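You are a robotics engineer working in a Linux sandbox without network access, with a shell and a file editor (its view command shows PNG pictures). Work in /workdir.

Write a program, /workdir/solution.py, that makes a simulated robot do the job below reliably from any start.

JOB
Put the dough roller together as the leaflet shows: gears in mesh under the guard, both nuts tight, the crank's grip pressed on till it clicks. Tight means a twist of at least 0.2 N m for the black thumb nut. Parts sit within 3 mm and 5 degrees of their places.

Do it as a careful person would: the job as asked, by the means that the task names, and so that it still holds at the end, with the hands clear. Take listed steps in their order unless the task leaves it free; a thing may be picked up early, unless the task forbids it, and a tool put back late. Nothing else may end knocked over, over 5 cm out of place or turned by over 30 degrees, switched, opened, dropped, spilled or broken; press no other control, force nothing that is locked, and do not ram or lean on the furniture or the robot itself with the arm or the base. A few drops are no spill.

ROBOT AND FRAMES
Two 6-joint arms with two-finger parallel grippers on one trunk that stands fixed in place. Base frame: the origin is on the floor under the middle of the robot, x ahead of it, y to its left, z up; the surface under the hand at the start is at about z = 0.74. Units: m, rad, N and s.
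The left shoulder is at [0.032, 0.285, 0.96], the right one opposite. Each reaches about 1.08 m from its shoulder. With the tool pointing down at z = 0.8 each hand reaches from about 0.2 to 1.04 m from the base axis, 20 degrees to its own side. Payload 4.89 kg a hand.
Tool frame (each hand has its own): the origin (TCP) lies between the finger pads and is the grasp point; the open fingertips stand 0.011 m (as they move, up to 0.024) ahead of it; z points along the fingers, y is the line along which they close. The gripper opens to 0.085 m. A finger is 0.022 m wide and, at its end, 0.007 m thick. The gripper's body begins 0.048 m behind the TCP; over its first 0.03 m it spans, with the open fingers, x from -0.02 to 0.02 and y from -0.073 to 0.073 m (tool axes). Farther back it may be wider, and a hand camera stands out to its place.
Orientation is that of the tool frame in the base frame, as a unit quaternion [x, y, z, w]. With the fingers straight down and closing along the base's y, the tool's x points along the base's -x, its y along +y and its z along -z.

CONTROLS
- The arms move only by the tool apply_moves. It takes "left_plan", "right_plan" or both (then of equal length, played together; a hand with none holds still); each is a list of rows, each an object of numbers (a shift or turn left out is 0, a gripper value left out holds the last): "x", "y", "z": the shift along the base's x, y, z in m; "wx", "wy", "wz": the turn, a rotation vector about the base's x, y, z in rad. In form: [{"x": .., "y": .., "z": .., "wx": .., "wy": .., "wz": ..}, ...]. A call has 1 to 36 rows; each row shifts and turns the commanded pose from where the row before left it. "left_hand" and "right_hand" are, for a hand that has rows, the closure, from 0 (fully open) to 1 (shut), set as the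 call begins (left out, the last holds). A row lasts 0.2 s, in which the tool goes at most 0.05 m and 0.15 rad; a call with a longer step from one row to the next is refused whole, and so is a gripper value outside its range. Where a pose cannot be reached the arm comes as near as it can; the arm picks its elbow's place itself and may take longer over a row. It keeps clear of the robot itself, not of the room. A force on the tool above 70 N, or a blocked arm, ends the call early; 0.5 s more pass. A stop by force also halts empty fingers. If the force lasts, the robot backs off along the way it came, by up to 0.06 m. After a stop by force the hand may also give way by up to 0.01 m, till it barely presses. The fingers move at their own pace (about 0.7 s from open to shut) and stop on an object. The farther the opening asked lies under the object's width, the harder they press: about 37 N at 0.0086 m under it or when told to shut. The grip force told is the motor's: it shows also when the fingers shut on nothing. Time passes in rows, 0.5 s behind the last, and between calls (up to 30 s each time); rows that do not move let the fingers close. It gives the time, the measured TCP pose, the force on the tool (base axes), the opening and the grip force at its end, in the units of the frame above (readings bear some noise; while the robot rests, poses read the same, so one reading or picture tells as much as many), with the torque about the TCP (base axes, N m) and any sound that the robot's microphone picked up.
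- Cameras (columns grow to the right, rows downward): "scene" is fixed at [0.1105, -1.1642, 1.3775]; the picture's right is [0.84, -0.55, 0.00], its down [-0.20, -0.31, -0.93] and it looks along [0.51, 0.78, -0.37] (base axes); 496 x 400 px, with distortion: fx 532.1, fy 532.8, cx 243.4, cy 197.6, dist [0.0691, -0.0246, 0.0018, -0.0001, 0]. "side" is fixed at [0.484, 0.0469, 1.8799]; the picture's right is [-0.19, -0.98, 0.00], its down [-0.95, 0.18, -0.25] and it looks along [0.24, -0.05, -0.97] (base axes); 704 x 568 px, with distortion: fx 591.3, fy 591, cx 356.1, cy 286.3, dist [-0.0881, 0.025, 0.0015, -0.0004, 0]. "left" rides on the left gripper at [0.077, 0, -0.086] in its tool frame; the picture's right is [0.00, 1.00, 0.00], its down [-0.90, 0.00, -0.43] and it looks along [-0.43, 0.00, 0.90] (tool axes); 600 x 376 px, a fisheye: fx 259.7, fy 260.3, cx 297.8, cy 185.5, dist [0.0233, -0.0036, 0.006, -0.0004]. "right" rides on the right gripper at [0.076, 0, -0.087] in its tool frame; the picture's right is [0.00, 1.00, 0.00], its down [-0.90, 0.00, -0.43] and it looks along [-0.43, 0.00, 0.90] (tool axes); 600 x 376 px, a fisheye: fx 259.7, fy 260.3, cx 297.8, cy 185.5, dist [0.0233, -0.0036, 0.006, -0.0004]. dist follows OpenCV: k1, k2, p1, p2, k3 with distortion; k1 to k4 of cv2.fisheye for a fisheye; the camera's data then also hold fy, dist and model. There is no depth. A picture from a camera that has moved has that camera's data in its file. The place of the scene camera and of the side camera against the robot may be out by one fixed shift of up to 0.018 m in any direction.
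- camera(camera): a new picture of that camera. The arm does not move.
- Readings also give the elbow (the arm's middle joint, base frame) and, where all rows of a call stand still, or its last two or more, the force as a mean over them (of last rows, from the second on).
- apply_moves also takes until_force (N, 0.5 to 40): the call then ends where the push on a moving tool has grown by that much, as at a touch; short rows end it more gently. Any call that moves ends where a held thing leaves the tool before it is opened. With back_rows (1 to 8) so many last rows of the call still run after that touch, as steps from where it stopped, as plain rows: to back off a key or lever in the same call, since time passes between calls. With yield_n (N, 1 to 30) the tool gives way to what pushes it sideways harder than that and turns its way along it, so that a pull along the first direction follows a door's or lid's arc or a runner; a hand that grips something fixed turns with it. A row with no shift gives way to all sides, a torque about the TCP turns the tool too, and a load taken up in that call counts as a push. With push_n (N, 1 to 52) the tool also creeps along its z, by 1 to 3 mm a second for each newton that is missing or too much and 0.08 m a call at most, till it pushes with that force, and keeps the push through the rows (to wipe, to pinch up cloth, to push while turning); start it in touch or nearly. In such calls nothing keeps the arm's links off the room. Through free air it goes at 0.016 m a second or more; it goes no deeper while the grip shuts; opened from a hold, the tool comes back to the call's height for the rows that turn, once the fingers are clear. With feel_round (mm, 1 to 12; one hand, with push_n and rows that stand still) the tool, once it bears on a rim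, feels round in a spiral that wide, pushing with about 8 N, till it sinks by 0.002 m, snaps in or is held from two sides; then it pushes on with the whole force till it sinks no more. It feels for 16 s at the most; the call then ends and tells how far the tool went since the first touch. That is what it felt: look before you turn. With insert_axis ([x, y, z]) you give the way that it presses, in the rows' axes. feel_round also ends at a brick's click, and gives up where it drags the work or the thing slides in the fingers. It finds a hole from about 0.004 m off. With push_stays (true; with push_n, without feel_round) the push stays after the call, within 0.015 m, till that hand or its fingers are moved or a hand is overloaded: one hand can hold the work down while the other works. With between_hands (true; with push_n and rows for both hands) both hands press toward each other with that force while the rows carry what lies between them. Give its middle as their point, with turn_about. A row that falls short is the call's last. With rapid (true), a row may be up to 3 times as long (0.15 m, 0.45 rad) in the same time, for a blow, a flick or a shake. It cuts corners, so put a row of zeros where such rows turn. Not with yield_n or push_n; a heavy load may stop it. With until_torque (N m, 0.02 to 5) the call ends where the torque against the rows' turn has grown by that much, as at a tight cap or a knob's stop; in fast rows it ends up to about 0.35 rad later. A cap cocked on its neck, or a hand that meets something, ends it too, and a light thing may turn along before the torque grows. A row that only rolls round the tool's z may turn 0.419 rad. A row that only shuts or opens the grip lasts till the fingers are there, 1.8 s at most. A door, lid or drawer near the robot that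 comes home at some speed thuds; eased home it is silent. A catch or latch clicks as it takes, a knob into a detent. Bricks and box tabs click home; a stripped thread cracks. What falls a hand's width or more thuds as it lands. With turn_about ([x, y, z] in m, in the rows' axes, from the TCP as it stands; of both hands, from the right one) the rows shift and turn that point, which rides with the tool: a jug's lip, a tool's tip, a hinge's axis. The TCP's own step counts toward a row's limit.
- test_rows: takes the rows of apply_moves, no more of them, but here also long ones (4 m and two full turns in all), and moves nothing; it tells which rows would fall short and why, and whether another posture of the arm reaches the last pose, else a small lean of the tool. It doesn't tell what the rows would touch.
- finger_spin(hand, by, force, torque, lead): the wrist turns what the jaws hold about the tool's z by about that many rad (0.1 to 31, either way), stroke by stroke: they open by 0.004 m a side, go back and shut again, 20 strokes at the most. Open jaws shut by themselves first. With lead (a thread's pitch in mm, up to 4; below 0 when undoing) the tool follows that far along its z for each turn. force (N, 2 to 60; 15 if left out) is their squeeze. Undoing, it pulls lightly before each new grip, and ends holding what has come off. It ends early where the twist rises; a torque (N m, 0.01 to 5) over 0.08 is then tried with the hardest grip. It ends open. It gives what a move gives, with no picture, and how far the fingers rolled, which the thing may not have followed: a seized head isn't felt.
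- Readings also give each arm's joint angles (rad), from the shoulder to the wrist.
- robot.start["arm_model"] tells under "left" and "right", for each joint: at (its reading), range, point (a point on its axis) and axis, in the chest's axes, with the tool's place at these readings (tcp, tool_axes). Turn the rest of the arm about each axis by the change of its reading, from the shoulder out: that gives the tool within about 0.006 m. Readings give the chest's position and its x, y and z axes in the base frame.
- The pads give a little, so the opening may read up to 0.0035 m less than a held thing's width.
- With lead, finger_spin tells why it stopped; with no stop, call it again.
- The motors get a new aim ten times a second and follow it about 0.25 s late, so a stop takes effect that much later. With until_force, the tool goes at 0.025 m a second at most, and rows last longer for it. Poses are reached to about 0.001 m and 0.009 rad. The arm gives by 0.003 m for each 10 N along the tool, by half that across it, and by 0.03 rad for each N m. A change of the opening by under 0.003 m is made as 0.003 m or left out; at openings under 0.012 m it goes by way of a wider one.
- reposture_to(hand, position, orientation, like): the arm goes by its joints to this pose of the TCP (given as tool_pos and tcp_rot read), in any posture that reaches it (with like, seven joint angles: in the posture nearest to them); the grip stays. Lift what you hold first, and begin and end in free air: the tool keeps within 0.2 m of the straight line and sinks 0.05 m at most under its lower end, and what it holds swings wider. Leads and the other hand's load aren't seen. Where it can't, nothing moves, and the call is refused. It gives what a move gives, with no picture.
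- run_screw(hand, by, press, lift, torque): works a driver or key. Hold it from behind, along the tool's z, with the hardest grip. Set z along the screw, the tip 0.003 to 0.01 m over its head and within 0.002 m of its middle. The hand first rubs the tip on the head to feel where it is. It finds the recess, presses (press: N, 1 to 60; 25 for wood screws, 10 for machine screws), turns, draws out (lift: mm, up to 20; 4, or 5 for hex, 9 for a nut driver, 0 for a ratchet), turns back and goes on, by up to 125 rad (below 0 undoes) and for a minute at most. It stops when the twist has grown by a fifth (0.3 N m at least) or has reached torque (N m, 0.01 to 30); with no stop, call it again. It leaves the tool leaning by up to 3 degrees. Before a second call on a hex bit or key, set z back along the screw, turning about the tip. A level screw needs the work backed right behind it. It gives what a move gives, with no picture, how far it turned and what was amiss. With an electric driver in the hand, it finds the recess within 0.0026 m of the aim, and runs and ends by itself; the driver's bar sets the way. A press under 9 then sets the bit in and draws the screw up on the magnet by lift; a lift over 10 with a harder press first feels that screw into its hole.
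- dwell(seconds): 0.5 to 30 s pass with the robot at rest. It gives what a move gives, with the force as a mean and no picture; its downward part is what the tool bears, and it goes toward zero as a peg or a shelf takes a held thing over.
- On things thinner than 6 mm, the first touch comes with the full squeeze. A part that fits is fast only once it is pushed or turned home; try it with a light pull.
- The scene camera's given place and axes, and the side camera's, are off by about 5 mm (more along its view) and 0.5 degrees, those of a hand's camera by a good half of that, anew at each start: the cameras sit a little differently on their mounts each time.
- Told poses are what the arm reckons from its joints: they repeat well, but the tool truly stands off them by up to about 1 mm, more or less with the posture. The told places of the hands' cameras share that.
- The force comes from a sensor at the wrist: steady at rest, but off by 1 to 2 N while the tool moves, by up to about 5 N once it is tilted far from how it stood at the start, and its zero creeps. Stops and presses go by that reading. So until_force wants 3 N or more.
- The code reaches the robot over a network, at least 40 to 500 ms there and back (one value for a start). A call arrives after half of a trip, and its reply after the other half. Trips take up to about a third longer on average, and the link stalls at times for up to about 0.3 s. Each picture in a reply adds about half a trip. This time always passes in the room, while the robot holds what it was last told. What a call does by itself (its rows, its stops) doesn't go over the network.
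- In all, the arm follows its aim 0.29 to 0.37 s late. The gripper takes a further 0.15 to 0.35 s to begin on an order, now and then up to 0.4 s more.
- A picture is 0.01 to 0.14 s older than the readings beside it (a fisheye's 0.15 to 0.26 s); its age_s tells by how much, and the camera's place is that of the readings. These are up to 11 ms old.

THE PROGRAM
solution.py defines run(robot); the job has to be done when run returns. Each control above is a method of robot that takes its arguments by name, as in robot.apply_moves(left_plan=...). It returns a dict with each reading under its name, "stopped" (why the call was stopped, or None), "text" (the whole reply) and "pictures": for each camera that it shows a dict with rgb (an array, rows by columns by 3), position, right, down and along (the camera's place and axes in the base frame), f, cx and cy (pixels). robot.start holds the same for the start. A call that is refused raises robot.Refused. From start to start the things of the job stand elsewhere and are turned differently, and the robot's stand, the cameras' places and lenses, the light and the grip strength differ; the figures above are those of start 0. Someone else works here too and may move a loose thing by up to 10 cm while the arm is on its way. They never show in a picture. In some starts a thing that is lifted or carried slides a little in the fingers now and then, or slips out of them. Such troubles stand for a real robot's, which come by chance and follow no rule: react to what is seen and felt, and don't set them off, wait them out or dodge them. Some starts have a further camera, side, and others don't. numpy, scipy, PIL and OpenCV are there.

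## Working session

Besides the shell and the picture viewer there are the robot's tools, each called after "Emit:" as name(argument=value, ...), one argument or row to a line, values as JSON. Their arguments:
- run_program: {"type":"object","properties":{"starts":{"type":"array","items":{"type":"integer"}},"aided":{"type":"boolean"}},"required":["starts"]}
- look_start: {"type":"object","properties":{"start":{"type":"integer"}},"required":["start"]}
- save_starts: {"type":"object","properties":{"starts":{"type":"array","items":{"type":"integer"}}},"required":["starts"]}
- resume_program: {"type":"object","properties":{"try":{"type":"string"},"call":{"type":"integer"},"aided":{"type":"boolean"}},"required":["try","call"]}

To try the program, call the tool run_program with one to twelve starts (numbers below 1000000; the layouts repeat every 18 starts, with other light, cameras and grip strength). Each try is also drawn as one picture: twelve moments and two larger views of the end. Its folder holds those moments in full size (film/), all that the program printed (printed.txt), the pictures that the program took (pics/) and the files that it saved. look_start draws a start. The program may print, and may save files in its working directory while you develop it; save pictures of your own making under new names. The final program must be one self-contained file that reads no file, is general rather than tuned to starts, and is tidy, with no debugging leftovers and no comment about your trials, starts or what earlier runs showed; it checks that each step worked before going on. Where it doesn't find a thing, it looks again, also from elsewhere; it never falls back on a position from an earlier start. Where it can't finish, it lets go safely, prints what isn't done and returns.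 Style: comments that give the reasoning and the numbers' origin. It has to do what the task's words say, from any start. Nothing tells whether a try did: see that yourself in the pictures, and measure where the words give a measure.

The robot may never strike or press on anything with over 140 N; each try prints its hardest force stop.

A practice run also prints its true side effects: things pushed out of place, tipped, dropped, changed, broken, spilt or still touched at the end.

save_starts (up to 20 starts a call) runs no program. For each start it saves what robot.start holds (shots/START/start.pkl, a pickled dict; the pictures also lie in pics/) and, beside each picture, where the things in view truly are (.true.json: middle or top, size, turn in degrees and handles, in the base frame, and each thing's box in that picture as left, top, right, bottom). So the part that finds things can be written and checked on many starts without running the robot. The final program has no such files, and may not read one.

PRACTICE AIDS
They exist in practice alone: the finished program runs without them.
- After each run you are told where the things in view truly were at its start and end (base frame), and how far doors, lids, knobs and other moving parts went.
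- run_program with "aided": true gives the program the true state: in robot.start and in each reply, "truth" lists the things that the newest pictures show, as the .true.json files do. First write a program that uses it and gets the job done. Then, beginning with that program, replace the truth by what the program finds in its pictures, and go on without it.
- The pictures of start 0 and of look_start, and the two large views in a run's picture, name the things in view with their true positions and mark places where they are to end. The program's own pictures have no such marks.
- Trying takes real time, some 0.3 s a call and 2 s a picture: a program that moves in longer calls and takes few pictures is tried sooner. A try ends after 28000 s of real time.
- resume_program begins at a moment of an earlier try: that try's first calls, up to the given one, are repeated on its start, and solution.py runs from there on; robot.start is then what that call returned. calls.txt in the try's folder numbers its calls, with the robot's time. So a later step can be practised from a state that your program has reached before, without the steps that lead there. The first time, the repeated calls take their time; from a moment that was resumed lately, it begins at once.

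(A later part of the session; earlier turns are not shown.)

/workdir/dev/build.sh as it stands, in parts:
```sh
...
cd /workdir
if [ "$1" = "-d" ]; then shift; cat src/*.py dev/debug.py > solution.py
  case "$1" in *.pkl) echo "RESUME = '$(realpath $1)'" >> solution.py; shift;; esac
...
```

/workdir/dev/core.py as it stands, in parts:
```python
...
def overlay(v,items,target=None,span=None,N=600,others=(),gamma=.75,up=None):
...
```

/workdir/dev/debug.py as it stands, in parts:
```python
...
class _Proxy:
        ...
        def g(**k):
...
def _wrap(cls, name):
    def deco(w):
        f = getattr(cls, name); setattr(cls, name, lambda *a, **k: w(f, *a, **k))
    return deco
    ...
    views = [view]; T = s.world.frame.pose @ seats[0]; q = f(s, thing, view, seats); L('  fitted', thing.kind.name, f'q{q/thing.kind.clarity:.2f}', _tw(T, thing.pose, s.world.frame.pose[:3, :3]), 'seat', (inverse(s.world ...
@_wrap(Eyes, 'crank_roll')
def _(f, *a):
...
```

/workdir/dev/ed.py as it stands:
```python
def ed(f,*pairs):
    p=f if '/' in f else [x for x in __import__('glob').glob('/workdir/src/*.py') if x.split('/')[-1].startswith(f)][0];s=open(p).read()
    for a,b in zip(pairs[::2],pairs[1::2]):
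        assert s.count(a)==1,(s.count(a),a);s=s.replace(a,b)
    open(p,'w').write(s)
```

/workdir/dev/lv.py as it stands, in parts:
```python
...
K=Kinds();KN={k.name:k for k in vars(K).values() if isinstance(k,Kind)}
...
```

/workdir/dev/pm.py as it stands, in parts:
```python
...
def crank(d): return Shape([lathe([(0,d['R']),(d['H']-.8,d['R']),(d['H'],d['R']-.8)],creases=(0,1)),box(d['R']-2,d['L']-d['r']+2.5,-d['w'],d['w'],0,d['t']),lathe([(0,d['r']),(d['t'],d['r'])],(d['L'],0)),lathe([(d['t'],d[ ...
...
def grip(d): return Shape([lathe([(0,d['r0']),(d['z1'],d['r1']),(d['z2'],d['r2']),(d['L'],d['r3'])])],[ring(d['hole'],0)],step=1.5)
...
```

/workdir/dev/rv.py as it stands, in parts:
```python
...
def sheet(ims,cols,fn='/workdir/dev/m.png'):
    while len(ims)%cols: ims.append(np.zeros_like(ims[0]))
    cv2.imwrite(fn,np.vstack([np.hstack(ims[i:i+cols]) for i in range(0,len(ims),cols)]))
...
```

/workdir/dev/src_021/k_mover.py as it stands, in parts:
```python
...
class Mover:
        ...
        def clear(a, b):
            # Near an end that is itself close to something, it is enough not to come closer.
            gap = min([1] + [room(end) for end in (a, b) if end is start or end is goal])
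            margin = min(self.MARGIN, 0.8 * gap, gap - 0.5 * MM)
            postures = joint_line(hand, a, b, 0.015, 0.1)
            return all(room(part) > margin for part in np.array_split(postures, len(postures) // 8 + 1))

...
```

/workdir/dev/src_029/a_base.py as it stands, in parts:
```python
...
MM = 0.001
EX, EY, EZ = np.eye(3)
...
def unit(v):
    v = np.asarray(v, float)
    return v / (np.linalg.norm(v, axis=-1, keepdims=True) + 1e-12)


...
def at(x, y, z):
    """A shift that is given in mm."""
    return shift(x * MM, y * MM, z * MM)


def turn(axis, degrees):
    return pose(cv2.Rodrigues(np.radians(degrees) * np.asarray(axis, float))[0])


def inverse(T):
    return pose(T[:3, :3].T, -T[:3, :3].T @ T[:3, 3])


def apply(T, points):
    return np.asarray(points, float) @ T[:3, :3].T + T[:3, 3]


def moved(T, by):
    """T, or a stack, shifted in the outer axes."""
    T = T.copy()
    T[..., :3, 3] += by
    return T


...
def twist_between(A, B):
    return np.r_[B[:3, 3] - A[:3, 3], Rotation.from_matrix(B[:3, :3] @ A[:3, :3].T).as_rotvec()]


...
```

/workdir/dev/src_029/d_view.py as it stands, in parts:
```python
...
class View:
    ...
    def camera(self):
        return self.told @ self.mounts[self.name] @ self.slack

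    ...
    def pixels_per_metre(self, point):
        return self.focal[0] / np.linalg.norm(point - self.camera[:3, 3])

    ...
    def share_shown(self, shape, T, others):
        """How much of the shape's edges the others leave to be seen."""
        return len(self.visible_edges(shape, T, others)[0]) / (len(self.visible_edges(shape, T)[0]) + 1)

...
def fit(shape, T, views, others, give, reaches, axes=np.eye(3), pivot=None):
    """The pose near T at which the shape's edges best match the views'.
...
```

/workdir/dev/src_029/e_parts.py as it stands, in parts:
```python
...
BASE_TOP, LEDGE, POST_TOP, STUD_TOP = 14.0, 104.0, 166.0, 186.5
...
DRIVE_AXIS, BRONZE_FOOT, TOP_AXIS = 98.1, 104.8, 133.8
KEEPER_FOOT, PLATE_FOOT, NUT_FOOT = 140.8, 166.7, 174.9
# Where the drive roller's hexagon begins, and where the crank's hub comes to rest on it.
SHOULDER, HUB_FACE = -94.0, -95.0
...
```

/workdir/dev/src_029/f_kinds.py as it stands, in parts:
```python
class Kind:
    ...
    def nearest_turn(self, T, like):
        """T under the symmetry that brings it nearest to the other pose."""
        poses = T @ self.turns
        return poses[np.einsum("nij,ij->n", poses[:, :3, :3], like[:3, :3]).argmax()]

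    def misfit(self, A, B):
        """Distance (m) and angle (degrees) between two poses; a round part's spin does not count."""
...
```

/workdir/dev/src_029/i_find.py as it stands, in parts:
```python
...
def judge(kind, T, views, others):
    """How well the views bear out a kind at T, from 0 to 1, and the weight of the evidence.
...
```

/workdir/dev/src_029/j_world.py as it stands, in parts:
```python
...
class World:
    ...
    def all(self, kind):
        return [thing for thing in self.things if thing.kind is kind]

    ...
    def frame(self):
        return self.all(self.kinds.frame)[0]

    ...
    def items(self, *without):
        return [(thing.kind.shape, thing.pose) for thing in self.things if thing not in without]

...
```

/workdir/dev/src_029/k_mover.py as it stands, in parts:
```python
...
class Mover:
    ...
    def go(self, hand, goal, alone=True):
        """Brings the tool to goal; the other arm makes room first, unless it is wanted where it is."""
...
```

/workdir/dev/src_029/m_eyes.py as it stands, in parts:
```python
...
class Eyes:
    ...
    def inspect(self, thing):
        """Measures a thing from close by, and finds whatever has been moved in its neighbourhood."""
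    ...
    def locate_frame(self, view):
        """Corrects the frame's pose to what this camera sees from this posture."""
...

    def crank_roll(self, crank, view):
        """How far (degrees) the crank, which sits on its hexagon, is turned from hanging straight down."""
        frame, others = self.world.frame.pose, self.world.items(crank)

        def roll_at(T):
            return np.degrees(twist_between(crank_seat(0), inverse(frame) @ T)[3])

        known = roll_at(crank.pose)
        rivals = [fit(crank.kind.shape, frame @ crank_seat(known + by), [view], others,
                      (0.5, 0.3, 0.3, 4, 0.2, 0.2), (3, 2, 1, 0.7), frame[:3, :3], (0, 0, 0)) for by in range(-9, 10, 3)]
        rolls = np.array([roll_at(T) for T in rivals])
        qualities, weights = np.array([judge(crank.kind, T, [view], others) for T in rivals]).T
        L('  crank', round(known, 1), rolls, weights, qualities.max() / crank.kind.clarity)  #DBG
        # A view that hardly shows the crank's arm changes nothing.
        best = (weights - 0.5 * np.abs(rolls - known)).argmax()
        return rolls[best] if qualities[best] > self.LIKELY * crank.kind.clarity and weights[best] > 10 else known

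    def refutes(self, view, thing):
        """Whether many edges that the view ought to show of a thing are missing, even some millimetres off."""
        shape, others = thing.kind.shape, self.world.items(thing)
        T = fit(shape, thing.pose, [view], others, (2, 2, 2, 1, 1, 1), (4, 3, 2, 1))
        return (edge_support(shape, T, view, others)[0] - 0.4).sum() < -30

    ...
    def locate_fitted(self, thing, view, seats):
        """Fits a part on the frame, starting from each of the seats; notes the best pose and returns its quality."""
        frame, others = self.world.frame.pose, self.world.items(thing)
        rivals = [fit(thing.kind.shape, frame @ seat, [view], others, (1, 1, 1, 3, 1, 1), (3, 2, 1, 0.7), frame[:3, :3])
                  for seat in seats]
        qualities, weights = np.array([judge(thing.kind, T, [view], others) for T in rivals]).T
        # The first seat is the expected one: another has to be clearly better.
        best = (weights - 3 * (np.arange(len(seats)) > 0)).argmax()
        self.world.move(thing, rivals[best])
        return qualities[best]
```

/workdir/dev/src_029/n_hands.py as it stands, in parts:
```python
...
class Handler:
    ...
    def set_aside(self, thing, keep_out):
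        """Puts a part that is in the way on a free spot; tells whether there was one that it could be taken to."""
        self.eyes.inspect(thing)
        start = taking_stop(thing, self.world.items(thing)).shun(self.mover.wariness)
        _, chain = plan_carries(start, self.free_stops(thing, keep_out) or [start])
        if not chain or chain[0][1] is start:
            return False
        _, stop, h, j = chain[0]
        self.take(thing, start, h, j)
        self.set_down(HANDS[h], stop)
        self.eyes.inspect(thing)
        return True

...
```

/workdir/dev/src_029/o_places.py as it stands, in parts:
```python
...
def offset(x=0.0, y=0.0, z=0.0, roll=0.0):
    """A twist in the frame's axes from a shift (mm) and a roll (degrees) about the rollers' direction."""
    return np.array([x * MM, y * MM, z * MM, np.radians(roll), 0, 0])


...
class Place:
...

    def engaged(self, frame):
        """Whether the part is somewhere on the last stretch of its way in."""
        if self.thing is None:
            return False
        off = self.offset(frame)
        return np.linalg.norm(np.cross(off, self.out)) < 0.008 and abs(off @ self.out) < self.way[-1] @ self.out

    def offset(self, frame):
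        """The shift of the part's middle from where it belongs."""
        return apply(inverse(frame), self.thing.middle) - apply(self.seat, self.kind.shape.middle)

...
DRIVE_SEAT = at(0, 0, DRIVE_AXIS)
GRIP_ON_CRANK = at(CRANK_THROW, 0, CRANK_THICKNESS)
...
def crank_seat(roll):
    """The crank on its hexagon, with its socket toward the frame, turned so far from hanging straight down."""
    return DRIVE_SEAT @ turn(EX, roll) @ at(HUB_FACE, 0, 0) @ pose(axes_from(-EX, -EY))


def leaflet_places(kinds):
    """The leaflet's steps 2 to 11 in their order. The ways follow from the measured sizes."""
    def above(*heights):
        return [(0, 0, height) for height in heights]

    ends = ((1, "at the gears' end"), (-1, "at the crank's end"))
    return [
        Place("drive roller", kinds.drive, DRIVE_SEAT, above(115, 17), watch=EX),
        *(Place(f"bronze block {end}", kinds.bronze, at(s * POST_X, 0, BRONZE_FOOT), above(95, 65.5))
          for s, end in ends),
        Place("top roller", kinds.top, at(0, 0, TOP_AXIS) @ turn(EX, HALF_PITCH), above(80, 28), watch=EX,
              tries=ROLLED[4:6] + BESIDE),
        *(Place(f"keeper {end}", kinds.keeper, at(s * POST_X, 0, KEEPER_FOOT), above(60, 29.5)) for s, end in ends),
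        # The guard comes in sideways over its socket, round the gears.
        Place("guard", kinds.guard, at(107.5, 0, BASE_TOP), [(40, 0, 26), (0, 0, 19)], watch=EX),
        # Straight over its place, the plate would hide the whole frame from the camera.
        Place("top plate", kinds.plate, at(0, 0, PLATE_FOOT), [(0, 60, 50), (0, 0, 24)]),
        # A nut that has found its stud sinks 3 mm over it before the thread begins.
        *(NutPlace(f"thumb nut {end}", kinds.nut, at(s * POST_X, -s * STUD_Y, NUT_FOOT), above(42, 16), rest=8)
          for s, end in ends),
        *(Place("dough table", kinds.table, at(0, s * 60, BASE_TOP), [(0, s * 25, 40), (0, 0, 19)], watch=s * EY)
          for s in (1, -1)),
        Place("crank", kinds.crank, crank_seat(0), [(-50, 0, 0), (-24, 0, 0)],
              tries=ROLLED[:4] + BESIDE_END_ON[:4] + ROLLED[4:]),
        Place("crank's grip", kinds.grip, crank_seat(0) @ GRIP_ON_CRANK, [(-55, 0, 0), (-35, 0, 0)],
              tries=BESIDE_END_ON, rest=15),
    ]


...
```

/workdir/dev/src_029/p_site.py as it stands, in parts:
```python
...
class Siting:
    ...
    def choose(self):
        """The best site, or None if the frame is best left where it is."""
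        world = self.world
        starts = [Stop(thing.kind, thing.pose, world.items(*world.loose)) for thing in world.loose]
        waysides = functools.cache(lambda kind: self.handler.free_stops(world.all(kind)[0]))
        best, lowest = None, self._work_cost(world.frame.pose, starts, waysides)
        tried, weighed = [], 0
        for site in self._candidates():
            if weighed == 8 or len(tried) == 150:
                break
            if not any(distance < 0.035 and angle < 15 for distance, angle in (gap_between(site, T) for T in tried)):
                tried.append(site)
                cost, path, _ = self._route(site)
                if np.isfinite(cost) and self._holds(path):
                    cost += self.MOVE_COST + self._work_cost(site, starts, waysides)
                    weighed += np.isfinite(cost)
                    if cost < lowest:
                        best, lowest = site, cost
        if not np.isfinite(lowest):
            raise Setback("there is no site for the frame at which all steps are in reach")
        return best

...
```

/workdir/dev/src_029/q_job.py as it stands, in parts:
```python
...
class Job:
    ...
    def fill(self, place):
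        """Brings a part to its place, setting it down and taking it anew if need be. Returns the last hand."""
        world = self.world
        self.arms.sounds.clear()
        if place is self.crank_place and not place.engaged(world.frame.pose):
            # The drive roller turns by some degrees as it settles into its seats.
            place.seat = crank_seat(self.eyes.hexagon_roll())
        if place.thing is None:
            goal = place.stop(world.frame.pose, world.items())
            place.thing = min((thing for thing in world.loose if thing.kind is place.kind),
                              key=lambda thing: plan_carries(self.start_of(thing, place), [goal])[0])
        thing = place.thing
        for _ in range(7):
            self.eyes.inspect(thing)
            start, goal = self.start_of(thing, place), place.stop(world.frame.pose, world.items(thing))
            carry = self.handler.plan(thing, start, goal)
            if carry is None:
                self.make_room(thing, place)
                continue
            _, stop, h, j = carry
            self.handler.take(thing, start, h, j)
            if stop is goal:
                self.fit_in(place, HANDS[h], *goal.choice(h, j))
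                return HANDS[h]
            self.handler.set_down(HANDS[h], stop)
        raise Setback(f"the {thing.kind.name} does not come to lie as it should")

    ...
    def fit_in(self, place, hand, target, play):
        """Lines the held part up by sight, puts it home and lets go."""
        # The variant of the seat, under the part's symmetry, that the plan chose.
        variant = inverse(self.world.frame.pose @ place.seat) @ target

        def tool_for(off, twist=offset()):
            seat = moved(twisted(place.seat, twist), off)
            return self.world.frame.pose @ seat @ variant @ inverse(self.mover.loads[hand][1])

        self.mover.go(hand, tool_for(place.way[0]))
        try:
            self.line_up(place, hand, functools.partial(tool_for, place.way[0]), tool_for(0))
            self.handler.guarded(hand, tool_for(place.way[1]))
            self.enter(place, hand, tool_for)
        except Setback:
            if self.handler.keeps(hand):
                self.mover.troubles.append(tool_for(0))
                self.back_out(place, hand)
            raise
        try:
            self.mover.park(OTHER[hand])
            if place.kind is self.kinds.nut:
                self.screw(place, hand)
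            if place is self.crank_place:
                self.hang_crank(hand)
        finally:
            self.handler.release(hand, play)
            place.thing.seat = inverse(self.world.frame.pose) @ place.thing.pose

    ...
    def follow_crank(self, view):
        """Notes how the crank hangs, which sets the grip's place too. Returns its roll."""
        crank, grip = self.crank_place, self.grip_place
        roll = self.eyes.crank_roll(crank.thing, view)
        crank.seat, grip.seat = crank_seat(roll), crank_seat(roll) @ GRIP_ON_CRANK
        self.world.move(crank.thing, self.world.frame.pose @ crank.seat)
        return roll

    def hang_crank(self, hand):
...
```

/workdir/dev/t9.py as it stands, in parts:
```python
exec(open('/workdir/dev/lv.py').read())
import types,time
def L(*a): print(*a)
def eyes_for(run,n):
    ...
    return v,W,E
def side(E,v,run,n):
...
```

View /workdir/dev/m.png

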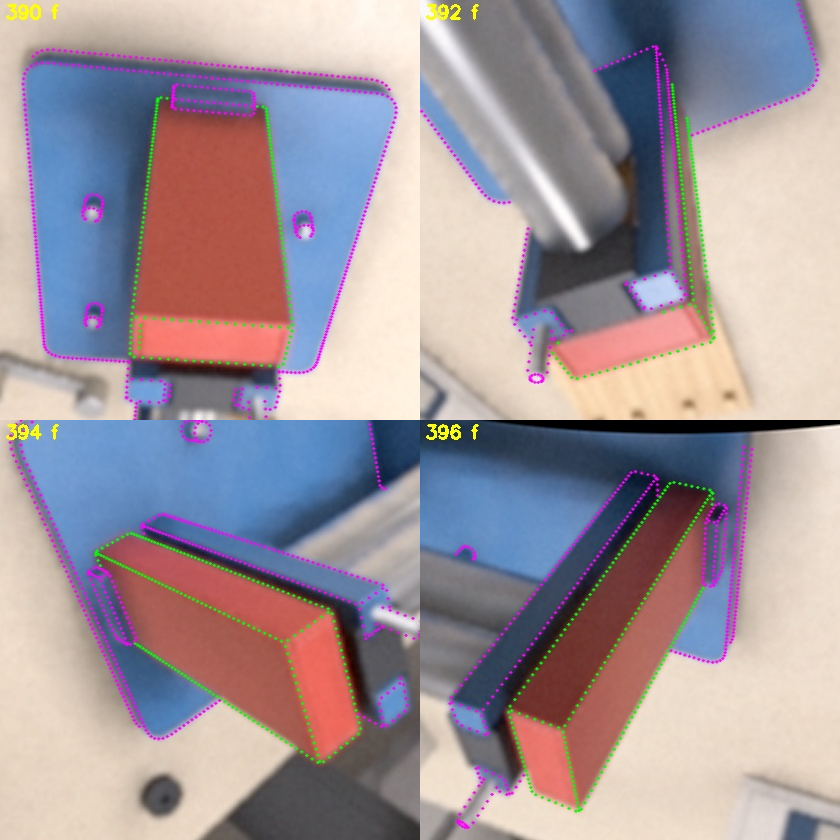

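```bash
cd /workdir/dev && cat ../src/d_view.py | sed -n 95,207p; cat > t10.py <<'EOF'
exec(open('/workdir/dev/t9.py').read().split("if __name__")[0])
import re
name=sys.argv[1]
for run in sys.argv[2:]:
  for d in sorted(glob.glob(f'/workdir/runs/{run}*')):
    ns=[int(m.group(1)) for l in open(d+'/log.txt') for m in [re.match(r'\[(\d+)\]\s+fitted '+name,l)] if m][:4]
    for n in ns:
        try: v,W,E=eyes_for(d.split('/')[-1],n); E.locate_frame(v)
        except Exception as e: continue
        th=[t for t in W.fitted if t.kind.name==name]
        if not th: continue
        t=max(th,key=lambda t:v.share_shown(t.kind.shape,t.pose,W.items(t))*v.pixels_per_metre(t.middle)); F=W.frame.pose; o=W.items(t); out=[]
        for z in (14,17):
            s=t.seat.copy(); s[2,3]=z*MM; T=F@s
            for k in range(4): T=fit(t.kind.shape,T,[v],o,(1,1,2,1,1,1),(3,2,1,.7),F[:3,:3])
            out+=[(inverse(F)@T)[2,3]*1e3,judge(t.kind,T,[v],o)[1]]
        print(d[-10:],n,np.array(out),'elev',round(np.degrees(np.arcsin(unit(v.camera[:3,3]-t.middle)[2]))))
EOF
python3 t10.py guard 029
```

```text
    def free(self, points, others):
        """Whether points show in the picture, past the own gripper and the (shape, pose) others."""
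        eye = self.camera[:3, 3]
        good = self.inside(self.project(points))
        blockers = [(shape, T, 0.3 * MM) for shape, T in others]
        if self.tool is not None:
            blockers.append((gripper_shape(self.opening), self.tool, 1.2 * MM))
        for shape, T, grow in blockers:
            back = inverse(T)
            good[good] = ~shape.hides(apply(back, eye), apply(back, points[good]), grow)
        return good

    def visible_edges(self, shape, T, others=()):
        """The shape's edge samples that show here, with their tangents, in the shape's frame."""
        eye = apply(inverse(T), self.camera[:3, 3])
        points, tangents = shape.outline(eye)
        good = np.abs((unit(points - eye) * tangents).sum(1)) < 0.96
        good[good] = self.free(apply(T, points[good]), others)
        good[good] = ~shape.hides(eye, points[good])
        return points[good], tangents[good]

    def share_shown(self, shape, T, others):
        """How much of the shape's edges the others leave to be seen."""
        return len(self.visible_edges(shape, T, others)[0]) / (len(self.visible_edges(shape, T)[0]) + 1)

    def edge_frames(self, points, tangents):
        """Pixels, edge normals, and how far each edge moves along its normal per metre of shift."""
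        pixels = self.project(points[:, None] + np.r_[np.zeros((1, 3)), 1e-5 * np.eye(3)])
        rates = (pixels[:, 1:] - pixels[:, :1]) / 1e-5
        along = unit(np.einsum("nk,nkj->nj", tangents, rates))
        normals = np.c_[-along[:, 1], along[:, 0]]
        return pixels[:, 0], normals, np.einsum("nkj,nj->nk", rates, normals)

    def find_edges(self, pixels, normals, reach):
        """The offset (px) of the likeliest edge along each normal, and its strength from 0 to 1."""
        stride = 0.5
        count = int(np.ceil((reach + 1.5) / stride))
        offsets = np.arange(-count, count + 1) * stride
        line = pixels[:, None] + offsets[:, None] * normals[:, None]
        side = 1.2 * np.c_[normals[:, 1], -normals[:, 0]][:, None]
        left, middle, right = (self.sample(self.smooth, line + s * side, cv2.INTER_CUBIC) for s in (-1, 0, 1))
        profile = (left + middle + right) / 3
        slope = np.linalg.norm(profile[:, 2:] - profile[:, :-2], axis=2)
        sideways = np.linalg.norm(right - left, axis=2)[:, 2:-2] / 2.4
        before, here, after = slope[:, :-2], slope[:, 1:-1], slope[:, 2:]
        # An edge counts where it peaks, stands out of the grain and runs the way the model's does.
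        strength = here ** 2 / (here ** 2 + 6.0 ** 2 + (2.5 * sideways) ** 2) * ((here >= before) & (here > after))
        merit = strength * (here + 1e-3) ** 0.3 * np.exp(-0.5 * (offsets[2:-2] / (0.7 * reach)) ** 2)
        pick = np.arange(len(pixels)), merit.argmax(1)
        bend = np.minimum(before[pick] - 2 * here[pick] + after[pick], -1e-6)
        fine = np.clip(0.5 * (before[pick] - after[pick]) / bend, -0.5, 0.5)
        return offsets[2:-2][pick[1]] + fine * stride, strength[pick]

    def edge_terms(self, T, edges, reach):
        """Least-squares terms of edges at pose T: base-frame points, rates, offsets and weights."""
        points = apply(T, edges[0])
        pixels, normals, rates = self.edge_frames(points, edges[1] @ T[:3, :3].T)
        return (points, rates, *self.find_edges(pixels, normals, reach))


def twist_rows(points, rates, origin):
    return np.c_[rates, np.cross(points - origin, rates)]


def robust_step(rows, offsets, strength, scale, prior, pull):
    """A step that fits the offsets, disregarding those that stay far off (Geman-McClure weights)."""
    step = np.zeros(rows.shape[1])
    for width in (2.0 * scale, 1.4 * scale, scale, scale):
        weight = strength / (1 + ((offsets - rows @ step) / width) ** 2) ** 2
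        normal = (rows.T * weight) @ rows + np.diag(prior)
        step = np.linalg.solve(normal, (rows.T * weight) @ offsets + prior * pull)
    return step, normal


def fit(shape, T, views, others, give, reaches, axes=np.eye(3), pivot=None):
    """The pose near T at which the shape's edges best match the views'.

    give holds how far T may be off along (mm) and about (degrees) the three axes, which pass
    through the shape's middle or a pivot in its frame. reaches holds how far (mm) edges are
    looked for in each round."""
    basis = np.kron(np.eye(2), axes)
    # Neighbouring samples err alike, so each counts as if it were 1.5 px off, not 0.3.
    prior = (1.5 / (np.asarray(give, float) * np.repeat([MM, np.pi / 180], 3))) ** 2
    middle = shift(*(shape.middle if pivot is None else pivot))
    start, seen_at, edges = T @ middle, None, []
    for reach in reaches:
        if seen_at is None or np.abs(apply(T, shape.corners) - apply(seen_at, shape.corners)).max() > 1.5 * MM:
            seen_at, edges = T, [(view, view.visible_edges(shape, T, others)) for view in views]
        origin, terms = (T @ middle)[:3, 3], []
        for view, samples in edges:
            if len(samples[0]):
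                pixels = float(np.clip(reach * MM * view.pixels_per_metre(origin), 2, 14))
                points, rates, offsets, strength = view.edge_terms(T, samples, pixels)
                scale = max(0.5, pixels / 3)
                terms.append(np.c_[twist_rows(points, rates, origin) @ basis, offsets, strength, 0 * offsets + scale])
        if not terms:
            break
        terms = np.concatenate(terms)
        step, _ = robust_step(terms[:, :6], *terms[:, 6:].T, prior, twist_between(T @ middle, start) @ basis)
        T = twisted(T @ middle, basis @ step) @ inverse(middle)
    return T


def edge_support(shape, T, view, others):
    """How well the picture bears out each of the shape's visible edge samples, from 0 to 1, and at which pixel."""
    points, tangents = view.visible_edges(shape, T, others)
    if not len(points):
        return np.zeros(0), np.zeros((0, 2))
    pixels, normals, _ = view.edge_frames(apply(T, points), tangents @ T[:3, :3].T)
    offsets, strength = view.find_edges(pixels, normals, 2.5)
    support = strength / (1 + (offsets / 1.1) ** 4)
    return support, pixels + normals * (offsets * (support > 0.3))[:, None]
29_start57 304 [15.38 92.6  15.68 92.43] elev 51
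29_start57 576 [13.68  4.45 17.28 -1.11] elev 48
29_start58 293 [14.73 93.42 15.12 93.94] elev 52
29_start58 593 [14.54 36.66 14.83 36.09] elev 37
29_start59 329 [16.84 98.92 17.15 98.46] elev 51
29_start59 332 [13.88 64.95 14.35 67.23] elev 50
29_start59 335 [ 15.59 107.25  16.04 107.23] elev 51
29_start59 338 [15.5  78.24 15.75 79.78] elev 38
29_start60 352 [15.11 65.35 15.89 67.98] elev 51
29_start60 354 [15.12 50.97 16.25 52.1 ] elev 50
29_start60 356 [16.73 70.51 17.13 69.82] elev 51
29_start60 358 [15.34 83.24 15.44 83.39] elev 38
29_start61 300 [16.09 98.68 16.42 98.43] elev 51
29_start61 718 [14.65 60.04 14.87 59.62] elev 38
29_start62 284 [15.29 33.91 15.62 33.57] elev 51
29_start62 286 [14.43 59.83 14.68 45.37] elev 51
29_start62 612 [15.14 67.69 15.54 70.33] elev 44
29_start63 301 [15.46 96.31 15.72 96.23] elev 51
29_start63 725 [14.8  16.14 15.78 15.27] elev 33
29_start64 310 [15.92 73.42 16.18 72.94] elev 51
29_start64 313 [14.19 85.14 14.46 88.6 ] elev 51
29_start64 315 [14.17 60.05 14.51 61.78] elev 52
29_start64 557 [15.13 32.63 15.47 32.49] elev 36
29_start65 263 [15.12 77.44 15.26 76.57] elev 50
29_start65 518 [14.92  8.66 15.72  9.14] elev 33
29_start66 324 [14.73 75.88 14.95 76.18] elev 50
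29_start66 676 [15.57 86.95 15.71 86.75] elev 51
```

```bash
cd /workdir/dev && cat > t11.py <<'EOF'
exec(open('/workdir/dev/t9.py').read().split("if __name__")[0])
run=sys.argv[1]; ims=[]
for n in map(int,sys.argv[2:]):
    v,W,E=eyes_for(run,n)
    try: E.locate_frame(v)
    except Setback: pass
    c=W.all(K.crank)[0]; g=W.all(K.grip)[0]
    ims.append(overlay(v,[(c.kind.shape,c.pose),(g.kind.shape,g.pose)],target=(c.middle+g.middle)/2,span=.16,N=420,others=W.items(c,g)))
sheet(ims,3)
EOF
python3 t11.py 029_start59 582 585 587 589 591 597
```

```text
(no output)
```

View /workdir/dev/m.png

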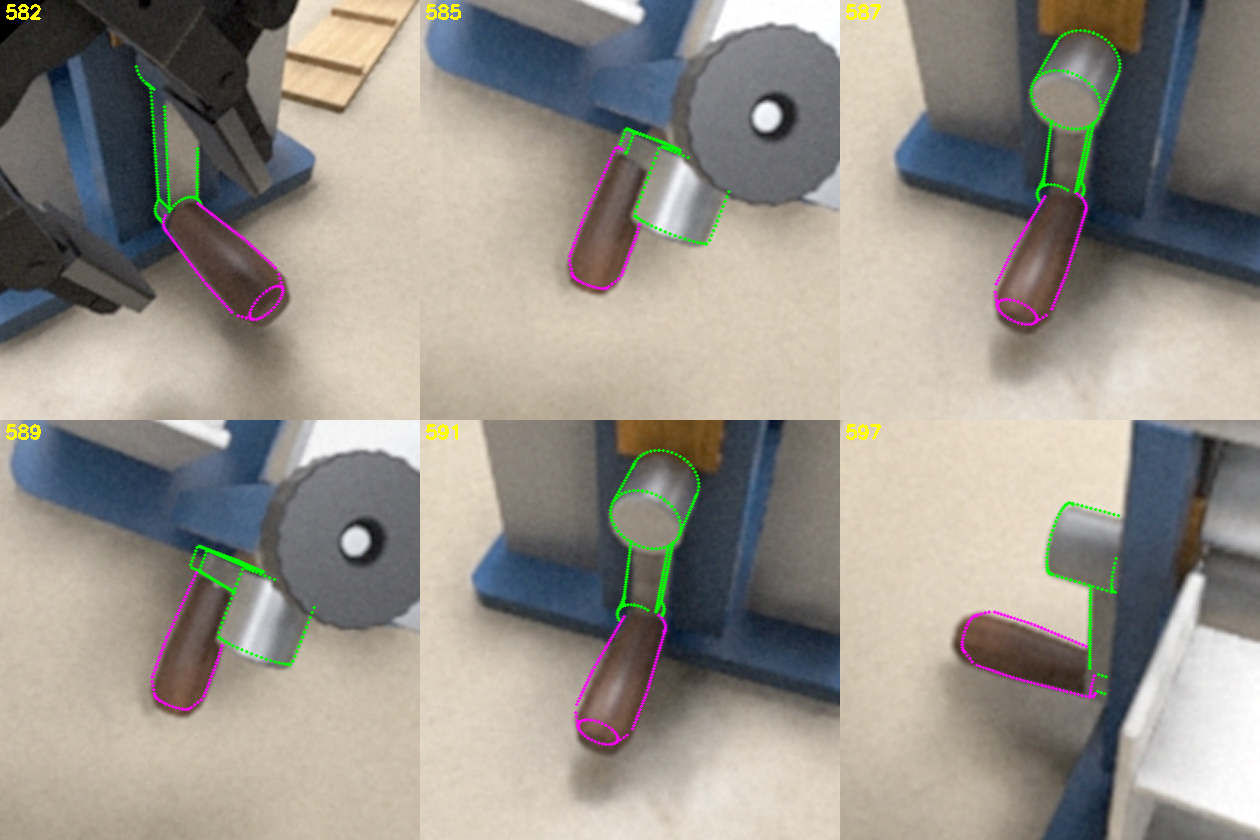

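```bash
cd /workdir/dev && cat > _e.py <<'EOF'
from ed import ed
ed('e_', '''KEEPER_FOOT, PLATE_FOOT, NUT_FOOT = 140.8, 166.7, 174.9
''', '''KEEPER_FOOT, PLATE_FOOT, NUT_FOOT, GUARD_FOOT, TABLE_FOOT = 140.8, 166.7, 174.9, 15.0, 15.0
''')
ed('o_', "at(107.5, 0, BASE_TOP), [(40, 0, 26), (0, 0, 19)]", "at(107.3, 0, GUARD_FOOT), [(40, 0, 25), (0, 0, 18)]",
 "at(0, s * 60, BASE_TOP), [(0, s * 25, 40), (0, 0, 19)]", "at(0, s * 60, TABLE_FOOT), [(0, s * 25, 39), (0, 0, 18)]",
 '''def leaflet_places(kinds):''', '''def crank_roll(seat):
    return np.degrees(twist_between(crank_seat(0), seat)[3])


def leaflet_places(kinds):''')
s=open('../src/m_eyes.py').read()
a=s.index('    def crank_roll('); b=s.index('    def refutes(')
s=s[:a]+'''    def turn_on_shaft(self, thing, seat, view):
        """How far (degrees) the crank, or the grip on it, is turned round the drive roller's axis from a seat."""
        kind, axis, others = thing.kind, self.world.frame.pose @ DRIVE_SEAT, self.world.items(thing)
        on_axis = inverse(DRIVE_SEAT) @ seat
        hub = apply(inverse(on_axis), HUB_FACE * MM * EX)
        rivals = [fit(kind.shape, axis @ turn(EX, by) @ on_axis, [view], others, (0.5, 0.3, 0.3, 4, 0.2, 0.2),
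                      (3, 2, 1, 0.7), axis[:3, :3], hub) for by in range(-9, 10, 3)]
        turns = np.degrees([twist_between(on_axis, inverse(axis) @ T)[3] for T in rivals])
        qualities, weights = np.array([judge(kind, T, [view], others) for T in rivals]).T
        L('  turns', kind.name, turns, weights, qualities.max() / kind.clarity)  #DBG
        # A view that hardly shows the thing changes nothing.
        best = (weights - 0.5 * np.abs(turns)).argmax()
        return turns[best] if qualities[best] > self.DOUBTFUL * kind.clarity and weights[best] > 10 else 0.0

'''+s[b:]
open('../src/m_eyes.py','w').write(s)
ed('m_', '''        rivals = [fit(thing.kind.shape, frame @ seat, [view], others, (1, 1, 1, 3, 1, 1), (3, 2, 1, 0.7), frame[:3, :3])
                  for seat in seats]
        qualities, weights = np.array([judge(thing.kind, T, [view], others) for T in rivals]).T
''', '''        rivals = [frame @ seat for seat in seats]
        # The second fit lets a rival get all the way from a seat that is some millimetres off.
        for reaches in ((3, 2, 1), (1.5, 1, 0.7)):
            rivals = [fit(thing.kind.shape, T, [view], others, (1, 1, 1, 3, 1, 1), reaches, frame[:3, :3]) for T in rivals]
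        qualities, weights = np.array([judge(thing.kind, T, [view], others) for T in rivals]).T
''')
ed('q_', '''        crank, grip = self.crank_place, self.grip_place
        roll = self.eyes.crank_roll(crank.thing, view)
''', '''        crank, grip = self.crank_place, self.grip_place
        # Once the grip is on, it shows the turn far better than the crank's thin arm.
        place = grip if grip.filled else crank
        seat = moved(place.seat, place.offset(self.world.frame.pose) @ place.out * place.out)
        roll = crank_roll(crank.seat) + self.eyes.turn_on_shaft(place.thing, seat, view)
''',
'''        world = self.world
        self.arms.sounds.clear()
        if place is self.crank_place and not''', '''        world = self.world
        if place is self.crank_place and not''',
'''            self.eyes.inspect(thing)
            start, goal = self.start_of''', '''            self.eyes.inspect(thing)
            if place is self.grip_place and place.engaged(world.frame.pose, place.rest + self.SEAT_DISTANCE):
                # It is on its pin after all, and a pull on it would take the crank off the shaft.
                thing.seat, thing.fallen = inverse(world.frame.pose) @ thing.pose, False
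                return None
            start, goal = self.start_of''',
'''        self.mover.go(hand, tool_for(place.way[0]))
''', '''        self.mover.go(hand, tool_for(place.way[0]))
        self.arms.sounds.clear()
''',
'''taking it anew if need be. Returns the last hand."""''', '''taking it anew if need be. Returns the last hand, if any."""''')
ed('o_', '''    def engaged(self, frame):
        """Whether the part is somewhere on the last stretch of its way in."""
        if self.thing is None:
            return False
        off = self.offset(frame)
        return np.linalg.norm(np.cross(off, self.out)) < 0.008 and abs(off @ self.out) < self.way[-1] @ self.out
''', '''    def engaged(self, frame, within=np.inf):
        """Whether the part is somewhere on the last stretch of its way in, and within so much of its end."""
        if self.thing is None:
            return False
        off, stretch = self.offset(frame), min(self.way[-1] @ self.out, within)
        return np.linalg.norm(np.cross(off, self.out)) < 0.008 and abs(off @ self.out) < stretch
''')
ed_dbg=open('debug.py').read()
ed_dbg=ed_dbg.replace("@_wrap(Eyes, 'crank_roll')","@_wrap(Job, 'follow_crank')")
open('debug.py','w').write(ed_dbg)
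EOF
python3 _e.py; grep -n "crank_roll" ../src/*.py *.py | cut -c1-150; cat > t12.py <<'EOF'
exec(open('/workdir/dev/t9.py').read().split("if __name__")[0])
import re
def L(*a): pass
for run in sys.argv[1:]:
  for d in sorted(glob.glob(f'/workdir/runs/{run}*')):
    txt=open(d+'/log.txt').read(); r=d.split('/')[-1]
    ns=[int(m) for m in re.findall(r'\[(\d+)\]\s+fitted crank grip',txt)][:7]
    out=[]
    for n in ns:
        try: v,W,E=eyes_for(r,n); E.locate_frame(v)
        except Exception as e: continue
        c=W.all(K.crank)[0]; g=W.all(K.grip)[0]
        if g.seat is None or c.seat is None: continue
        known=crank_roll(c.seat); depth=g.seat[0,3]-(crank_seat(known)@GRIP_ON_CRANK)[0,3]
        res=[]
        for err in (0,4):
            seat=moved(crank_seat(known+err)@GRIP_ON_CRANK,depth*EX); res.append(known+err+E.turn_on_shaft(g,seat,v))
        roll=res[0]; base=K.grip.nearest_turn(crank_seat(roll)@GRIP_ON_CRANK,g.seat)
        q=E.locate_fitted(g,v,[moved(base,-u*EX) for u in np.arange(0,.035,.003)])/K.grip.clarity
        dd,a=K.grip.misfit(g.seat,base)
        out.append(f'{n}: {known:.1f}>{res[0]:.1f}/{res[1]:.1f} q{q:.2f} d{dd*1e3:.1f} a{a:.1f}')
    print(r[-7:],' | '.join(out))
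EOF
python3 t12.py 029 024
```

```text
../src/o_places.py:71:def crank_roll(seat):
../src/q_job.py:264:        roll = crank_roll(crank.seat) + self.eyes.turn_on_shaft(place.thing, seat, view)
_e.py:7: '''def leaflet_places(kinds):''', '''def crank_roll(seat):
_e.py:13:a=s.index('    def crank_roll('); b=s.index('    def refutes(')
_e.py:40:        roll = self.eyes.crank_roll(crank.thing, view)
_e.py:45:        roll = crank_roll(crank.seat) + self.eyes.turn_on_shaft(place.thing, seat, view)
_e.py:77:ed_dbg=ed_dbg.replace("@_wrap(Eyes, 'crank_roll')","@_wrap(Job, 'follow_crank')")
dry.py:18:Eyes.crank_roll=lambda *a:0.
start57 533: -0.1>-2.4/-2.4 q0.84 d14.0 a0.9 | 536: -0.1>-0.9/-1.0 q1.24 d11.7 a0.4 | 563: -0.1>-0.1/3.9 q0.93 d2.9 a0.6 | 566: -0.1>-0.1/3.9 q1.27 d2.3 a0.4 | 568: -0.1>-0.1/3.9 q0.91 d2.4 a0.1 | 576: -2.7>-2.8/-2.8 q1.19 d0.3 a0.2
start58 549: -1.5>-2.1/-2.1 q0.89 d9.8 a0.9 | 553: -1.5>-3.1/-3.1 q1.27 d8.0 a0.2 | 581: -1.5>-1.5/2.5 q0.90 d1.2 a0.4 | 587: -1.5>-1.5/2.5 q1.24 d1.6 a0.4 | 593: -2.8>-1.2/-1.2 q1.24 d0.5 a0.3 | 593: -2.8>-1.2/-1.2 q1.24 d0.5 a0.3
start59 582: 1.8>1.8/5.8 q0.84 d2.8 a0.9 | 585: 1.8>2.3/2.3 q1.18 d1.5 a1.0 | 587: 5.8>5.8/9.8 q0.32 d3.1 a0.2 | 589: 5.8>1.7/1.7 q1.20 d1.9 a0.8 | 591: 5.4>5.4/9.4 q0.29 d0.1 a0.1
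start60 993: 0.5>1.0/0.9 q0.93 d10.8 a1.0 | 1018: 0.5>0.5/4.5 q0.89 d0.1 a0.7 | 1021: 0.5>0.5/4.5 q1.26 d2.5 a0.3 | 1029: 0.5>0.5/4.5 q0.91 d33.1 a0.1 | 1029: 0.5>0.5/4.5 q0.91 d33.1 a0.1
start61 686: -1.5>-1.7/-1.7 q0.94 d8.2 a0.8 | 711: -1.5>-1.5/2.5 q0.96 d0.9 a0.5 | 718: -1.5>-0.9/-0.9 q1.28 d0.9 a0.3
start62 573: -2.5>-2.5/1.5 q0.68 d3.5 a0.7 | 576: -5.8>-5.8/-1.8 q0.93 d2.1 a0.2 | 601: -5.8>-5.2/-5.2 q0.89 d0.3 a0.3 | 606: -5.8>-5.2/-5.2 q1.25 d0.9 a0.2 | 612: -4.9>-4.9/-0.9 q0.75 d26.9 a0.1 | 612: -4.9>-4.9/-0.9 q0.75 d26.9 a0.1
start63 693: -1.5>-2.0/-2.0 q0.94 d6.7 a0.9 | 718: -1.5>-1.9/-1.9 q1.16 d0.7 a0.3 | 725: -1.5>-1.4/-1.4 q0.75 d0.4 a0.3
start64 525: -0.2>-0.4/-0.4 q0.99 d1.9 a1.2 | 550: -0.2>-1.3/-1.3 q1.02 d0.4 a0.2 | 557: -0.2>-0.4/-0.5 q1.16 d0.6 a0.2
start65 489: 0.0>-1.0/-1.0 q0.96 d5.0 a1.2 | 511: 0.0>0.0/4.0 q0.92 d1.4 a0.6 | 518: 0.0>-0.7/-0.7 q0.90 d0.3 a0.2
start66 636: 1.5>1.5/5.5 q1.05 d1.8 a0.9 | 663: 1.5>4.3/4.3 q0.94 d0.2 a0.4 | 666: 1.5>2.8/2.8 q0.98 d0.5 a0.2 | 668: 1.5>2.0/2.0 q1.32 d0.5 a0.1 | 676: 1.5>1.5/5.5 q0.00 d0.0 a0.0 | 676: 1.5>1.5/5.5 q0.00 d0.0 a0.0
start42 
start43 563: -5.2>-3.5/-3.5 q1.05 d2.3 a1.3 | 585: -3.5>-3.7/-3.7 q0.97 d0.2 a0.4 | 592: -3.5>-2.2/-2.2 q1.26 d1.3 a0.1 | 592: -3.5>-2.2/-2.2 q1.26 d1.3 a0.1 | 592: -3.5>-2.2/-2.2 q1.26 d1.3 a0.1 | 594: -6.6>-4.3/-4.3 q0.96 d0.7 a0.2
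start45 
start46 526: 5.2>4.7/4.7 q0.99 d1.9 a1.2 | 551: 4.9>5.1/5.1 q0.99 d0.3 a0.5 | 558: 4.9>5.7/5.7 q1.12 d0.8 a0.2 | 558: 4.9>5.7/5.7 q1.12 d0.8 a0.2 | 558: 4.9>5.7/5.7 q1.12 d0.8 a0.2 | 560: 10.7>4.9/4.9 q0.78 d0.4 a0.2 | 562: 10.7>5.4/5.4 q0.91 d0.6 a0.4
start48 617: 0.7>-0.8/-0.7 q1.01 d7.5 a1.7 | 620: 0.7>-2.4/-2.4 q1.08 d6.5 a0.1 | 622: -7.4>-2.7/-2.7 q0.98 d8.3 a0.4 | 647: -2.3>-2.3/1.7 q1.00 d0.6 a0.3 | 654: -2.3>-2.3/-2.3 q1.09 d0.7 a0.2
start49 553: 4.3>4.3/8.3 q1.00 d3.2 a0.5 | 575: 4.3>4.3/8.3 q0.97 d0.2 a0.4 | 582: 4.3>4.1/4.2 q1.34 d1.0 a0.0
start50 525: 1.6>1.3/1.3 q0.90 d15.1 a0.8 | 528: 1.4>1.8/1.7 q1.30 d12.0 a0.2 | 555: 1.4>1.4/5.4 q1.02 d0.3 a0.4 | 562: 1.4>2.0/2.1 q0.89 d0.8 a0.2
start53 599: -4.6>-4.6/-0.6 q0.99 d2.3 a0.6 | 626: -4.4>-4.2/-4.3 q0.91 d2.0 a0.7 | 634: -4.4>-4.6/-4.6 q0.93 d0.5 a0.0
start54 595: -1.2>-1.2/2.8 q0.92 d3.1 a0.7 | 620: -1.2>2.4/2.4 q0.96 d0.5 a0.7 | 623: -1.2>2.4/2.4 q1.09 d0.8 a0.3 | 629: 2.5>2.2/2.1 q1.22 d0.3 a0.2
start56 550: -0.2>-0.1/-0.1 q0.85 d17.9 a0.7 | 553: -0.2>-0.2/3.8 q0.97 d14.0 a0.7 | 555: 1.8>-0.3/-0.2 q1.08 d14.6 a0.3 | 581: 1.8>1.8/5.8 q0.31 d0.3 a0.1 | 584: 1.8>1.8/5.8 q0.33 d1.6 a0.0 | 586: 2.5>2.5/6.5 q0.35 d1.1 a0.3 | 589: -8.1>-8.1/-4.1 q0.29 d1.8 a0.1
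```

```bash
cd /workdir/dev && grep -h "fitted crank grip" ../runs/029_start6[02]/log.txt | cut -c1-140; cat > t13.py <<'EOF'
exec(open('/workdir/dev/t9.py').read().split("if __name__")[0])
for r,n in [('029_start59',587),('029_start59',582),('029_start57',566),('024_start56',581),('024_start56',584),('029_start58',587)]:
    v,W,E=eyes_for(r,n); E.locate_frame(v)
    c=W.all(K.crank)[0]; g=W.all(K.grip)[0]
    known=crank_roll(c.seat); depth=g.seat[0,3]-(crank_seat(known)@GRIP_ON_CRANK)[0,3]
    print(r,n,known,depth*1e3)
    E.turn_on_shaft(g,moved(crank_seat(known)@GRIP_ON_CRANK,depth*EX),v)
EOF
python3 t13.py
```

```text
[993]   fitted crank grip q0.90 [-11.83   0.53   0.01] [-0.07 -0.28 -0.19] seat [-115.83    1.18   30.11]
[1018]   fitted crank grip q0.87 [-0.08 -0.08  0.05] [-0.   -0.29 -0.25] seat [-104.08    0.57   30.15]
[1021]   fitted crank grip q1.12 [ 1.6   0.29 -0.57] [ 0.   -0.13 -0.09] seat [-102.4     0.94   29.54]
[1029]   fitted crank grip q0.53 [-2.94 -0.08 -0.02] [-0.   -0.01  0.04] seat [-106.94   -0.23   30.08]
[1029]   fitted crank grip q1.20 [-0.08  0.52 -0.02] [-0.   -0.    0.09] seat [-104.08    0.37   30.08]
[573]   fitted crank grip q0.69 [-1.16  0.59 -0.78] [-0.02 -0.43  0.17] seat [-105.16   -6.23   29.67]
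[576]   fitted crank grip q0.90 [-1.31  1.04 -0.35] [-0.02 -0.13 -0.03] seat [-105.31   -5.79   30.1 ]
[601]   fitted crank grip q0.88 [ 0.08  0.58 -0.02] [-0.03 -0.12 -0.15] seat [-103.92   -6.25   30.42]
[606]   fitted crank grip q1.24 [ 0.59 -0.23 -0.46] [ 0.01 -0.06 -0.04] seat [-103.41   -6.09   29.89]
[612]   fitted crank grip q0.00 [-6.    0.01 -0.  ] [ 0. -0. -0.] seat [-110.     -6.85   30.45]
[612]   fitted crank grip q1.18 [ 0.61  1.03 -0.42] [-0.01  0.03  0.05] seat [-103.39   -5.83   30.03]
029_start59 587 5.758242987176866 0.8894241861062274
  turns crank grip [-7.8  -4.37 -4.32  0.05  5.24  5.35  8.63] [-23.56  -3.32  -3.04 -20.67 -18.58 -18.72 -27.23] 0.5223213548491656
029_start59 582 1.7558137487563121 0.8894241852811652
  turns crank grip [-10.75  -6.42   0.56   0.88   1.1    7.38   7.91] [-30.64 -29.81  -9.78  -8.23  -9.09 -26.59 -26.77] 0.45274552188396056
029_start57 566 -0.10986173596417266 -11.663669312341336
  turns crank grip [-8.86 -8.16 -1.91 -1.84  2.5   6.44 10.31] [-14.91 -15.81   0.63   0.52 -19.9  -19.04 -22.89] 0.5125683547991602
024_start56 581 1.7600316470989468 -14.673546820742525
  turns crank grip [-7.   -4.27 -4.19 -0.09  2.07  4.72 10.19] [-29.56 -13.89 -13.75 -21.54 -23.11 -29.4  -37.87] 0.370320734830062
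024_start56 584 1.7600316470971828 -14.673546820742455
  turns crank grip [-9.14 -4.21 -3.95  1.19  3.06  4.32  9.57] [-19.86  -3.51  -3.11 -25.71 -24.21 -26.8  -39.57] 0.4347343773785284
029_start58 587 -1.5387351390850077 -8.147290121267636
  turns crank grip [-10.42  -4.15  -0.96  -0.92   4.7    4.76   9.02] [-10.13 -19.44   6.9    7.01 -16.78 -16.22 -25.99] 0.6272766582929771
```

```bash
cd /workdir && for d in runs/029_start* runs/024_start* runs/021_start*; do echo -n "$(basename $d) "; grep -E "crank roll" $d/log.txt | awk '{printf "%s ", $NF}' | tail -c 70; echo; done; cat runs/029_start62/printed.txt | head -5; python3 -c "
from PIL import Image
im=Image.open('/workdir/runs/029_start62/film.png'); print(im.size); w,h=im.size; im.crop((0,int(h*.55),w,h)).save('/workdir/dev/m.png')"
```

```text
029_start57  -1.1 1.1 -0.1 -0.1 -0.1 -0.1 -0.1 -0.1 -0.1 -2.7 -2.7 -2.4 -2.7 -2.6 
029_start58 -11.5 -1.6 -1.5 -1.5 -1.5 -1.5 -1.5 -2.8 -2.8 -2.8 -3.4 -3.4 
029_start59 .8 5.8 5.8 5.4 5.4 2.3 2.6 1.9 1.9 1.9 1.9 1.9 0.1 0.2 -0.8 -0.9 -1.1 
029_start60 -13.0 1.1 1.5 0.5 0.5 0.5 0.5 0.5 0.5 0.5 0.5 0.5 -0.1 -0.1 
029_start61 9.2 -1.7 -1.5 -1.5 -1.5 -1.5 -1.5 -1.7 
029_start62 -0.1 -1.1 -2.7 -2.5 -2.5 -5.8 -5.8 -5.8 -4.9 -4.9 -4.9 -5.8 -5.8 
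029_start63 6.0 -1.0 -1.4 -1.3 -1.8 -1.6 -1.5 -1.5 -1.5 -0.9 -2.5 
029_start64 11.7 -0.4 -0.7 -0.2 -0.2 -0.2 -0.2 -0.2 -1.3 
029_start65 -6.4 0.1 0.0 0.0 0.0 0.0 0.0 0.0 -0.0 
029_start66 -13.1 1.6 1.5 1.5 1.5 1.5 1.5 1.5 1.5 8.1 8.0 7.9 
024_start42 
024_start43 -4.4 -5.0 -5.1 -4.0 -5.2 -5.2 -5.2 -3.5 -3.5 -2.2 -2.5 -2.5 -6.6 -4.1 
024_start45 
024_start46 12.0 4.8 4.3 5.2 5.2 5.2 5.2 4.9 4.9 10.8 10.7 10.7 10.7 10.7 5.2 
024_start48 -11.5 0.5 1.1 0.4 0.2 0.7 0.7 -7.4 -2.3 -2.3 -1.1 -1.0 
024_start49 12.2 4.3 5.1 4.2 4.2 4.3 4.3 4.3 4.3 4.7 4.6 
024_start50 -7.5 1.3 0.8 1.6 1.6 1.6 1.4 1.4 1.4 1.6 1.6 
024_start53 -9.5 -4.2 -4.3 -4.1 -4.6 -4.6 -4.4 -4.4 -4.6 -4.6 -4.4 -4.4 -4.4 -5.1 
024_start54 7.2 -0.5 -1.2 -1.2 -1.2 -1.2 2.5 2.0 1.9 
024_start56 0.2 -0.2 -0.2 1.8 1.8 1.8 2.5 -8.1 -3.3 -5.4 -5.2 -5.2 -6.6 -6.6 -3.4 
021_start29 -5.4 -0.9 -0.5 -0.2 -0.2 -0.2 -0.2 -4.1 -4.1 -4.6 
021_start30 
021_start36 7.1 -1.1 -0.8 -0.8 -0.8 -0.8 -0.8 -0.8 -0.8 
021_start37 13.2 -0.5 0.0 -0.3 -0.3 -0.3 -0.3 -0.3 0.6 0.6 3.0 3.0 
021_start38 -9.2 3.0 2.9 2.6 2.6 2.6 2.6 2.6 1.6 1.6 3.7 3.9 
021_start39 -5.8 1.7 2.2 1.4 1.4 1.4 1.4 1.9 1.9 -3.8 -4.0 
021_start40 -1.0 -1.0 -1.0 -1.0 -1.0 -1.0 -1.0 -1.0 -1.0 -1.0 -1.0 -1.0 -1.1 -1.1 
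021_start41 -9.3 -4.7 -4.8 -5.0 -5.0 -5.0 -5.0 -3.7 -3.7 -3.7 -3.7 -3.8 
The dough roller is put together.
calls 613 setbacks ['the hand has not got the thumb nut']
(1280, 1000)
```

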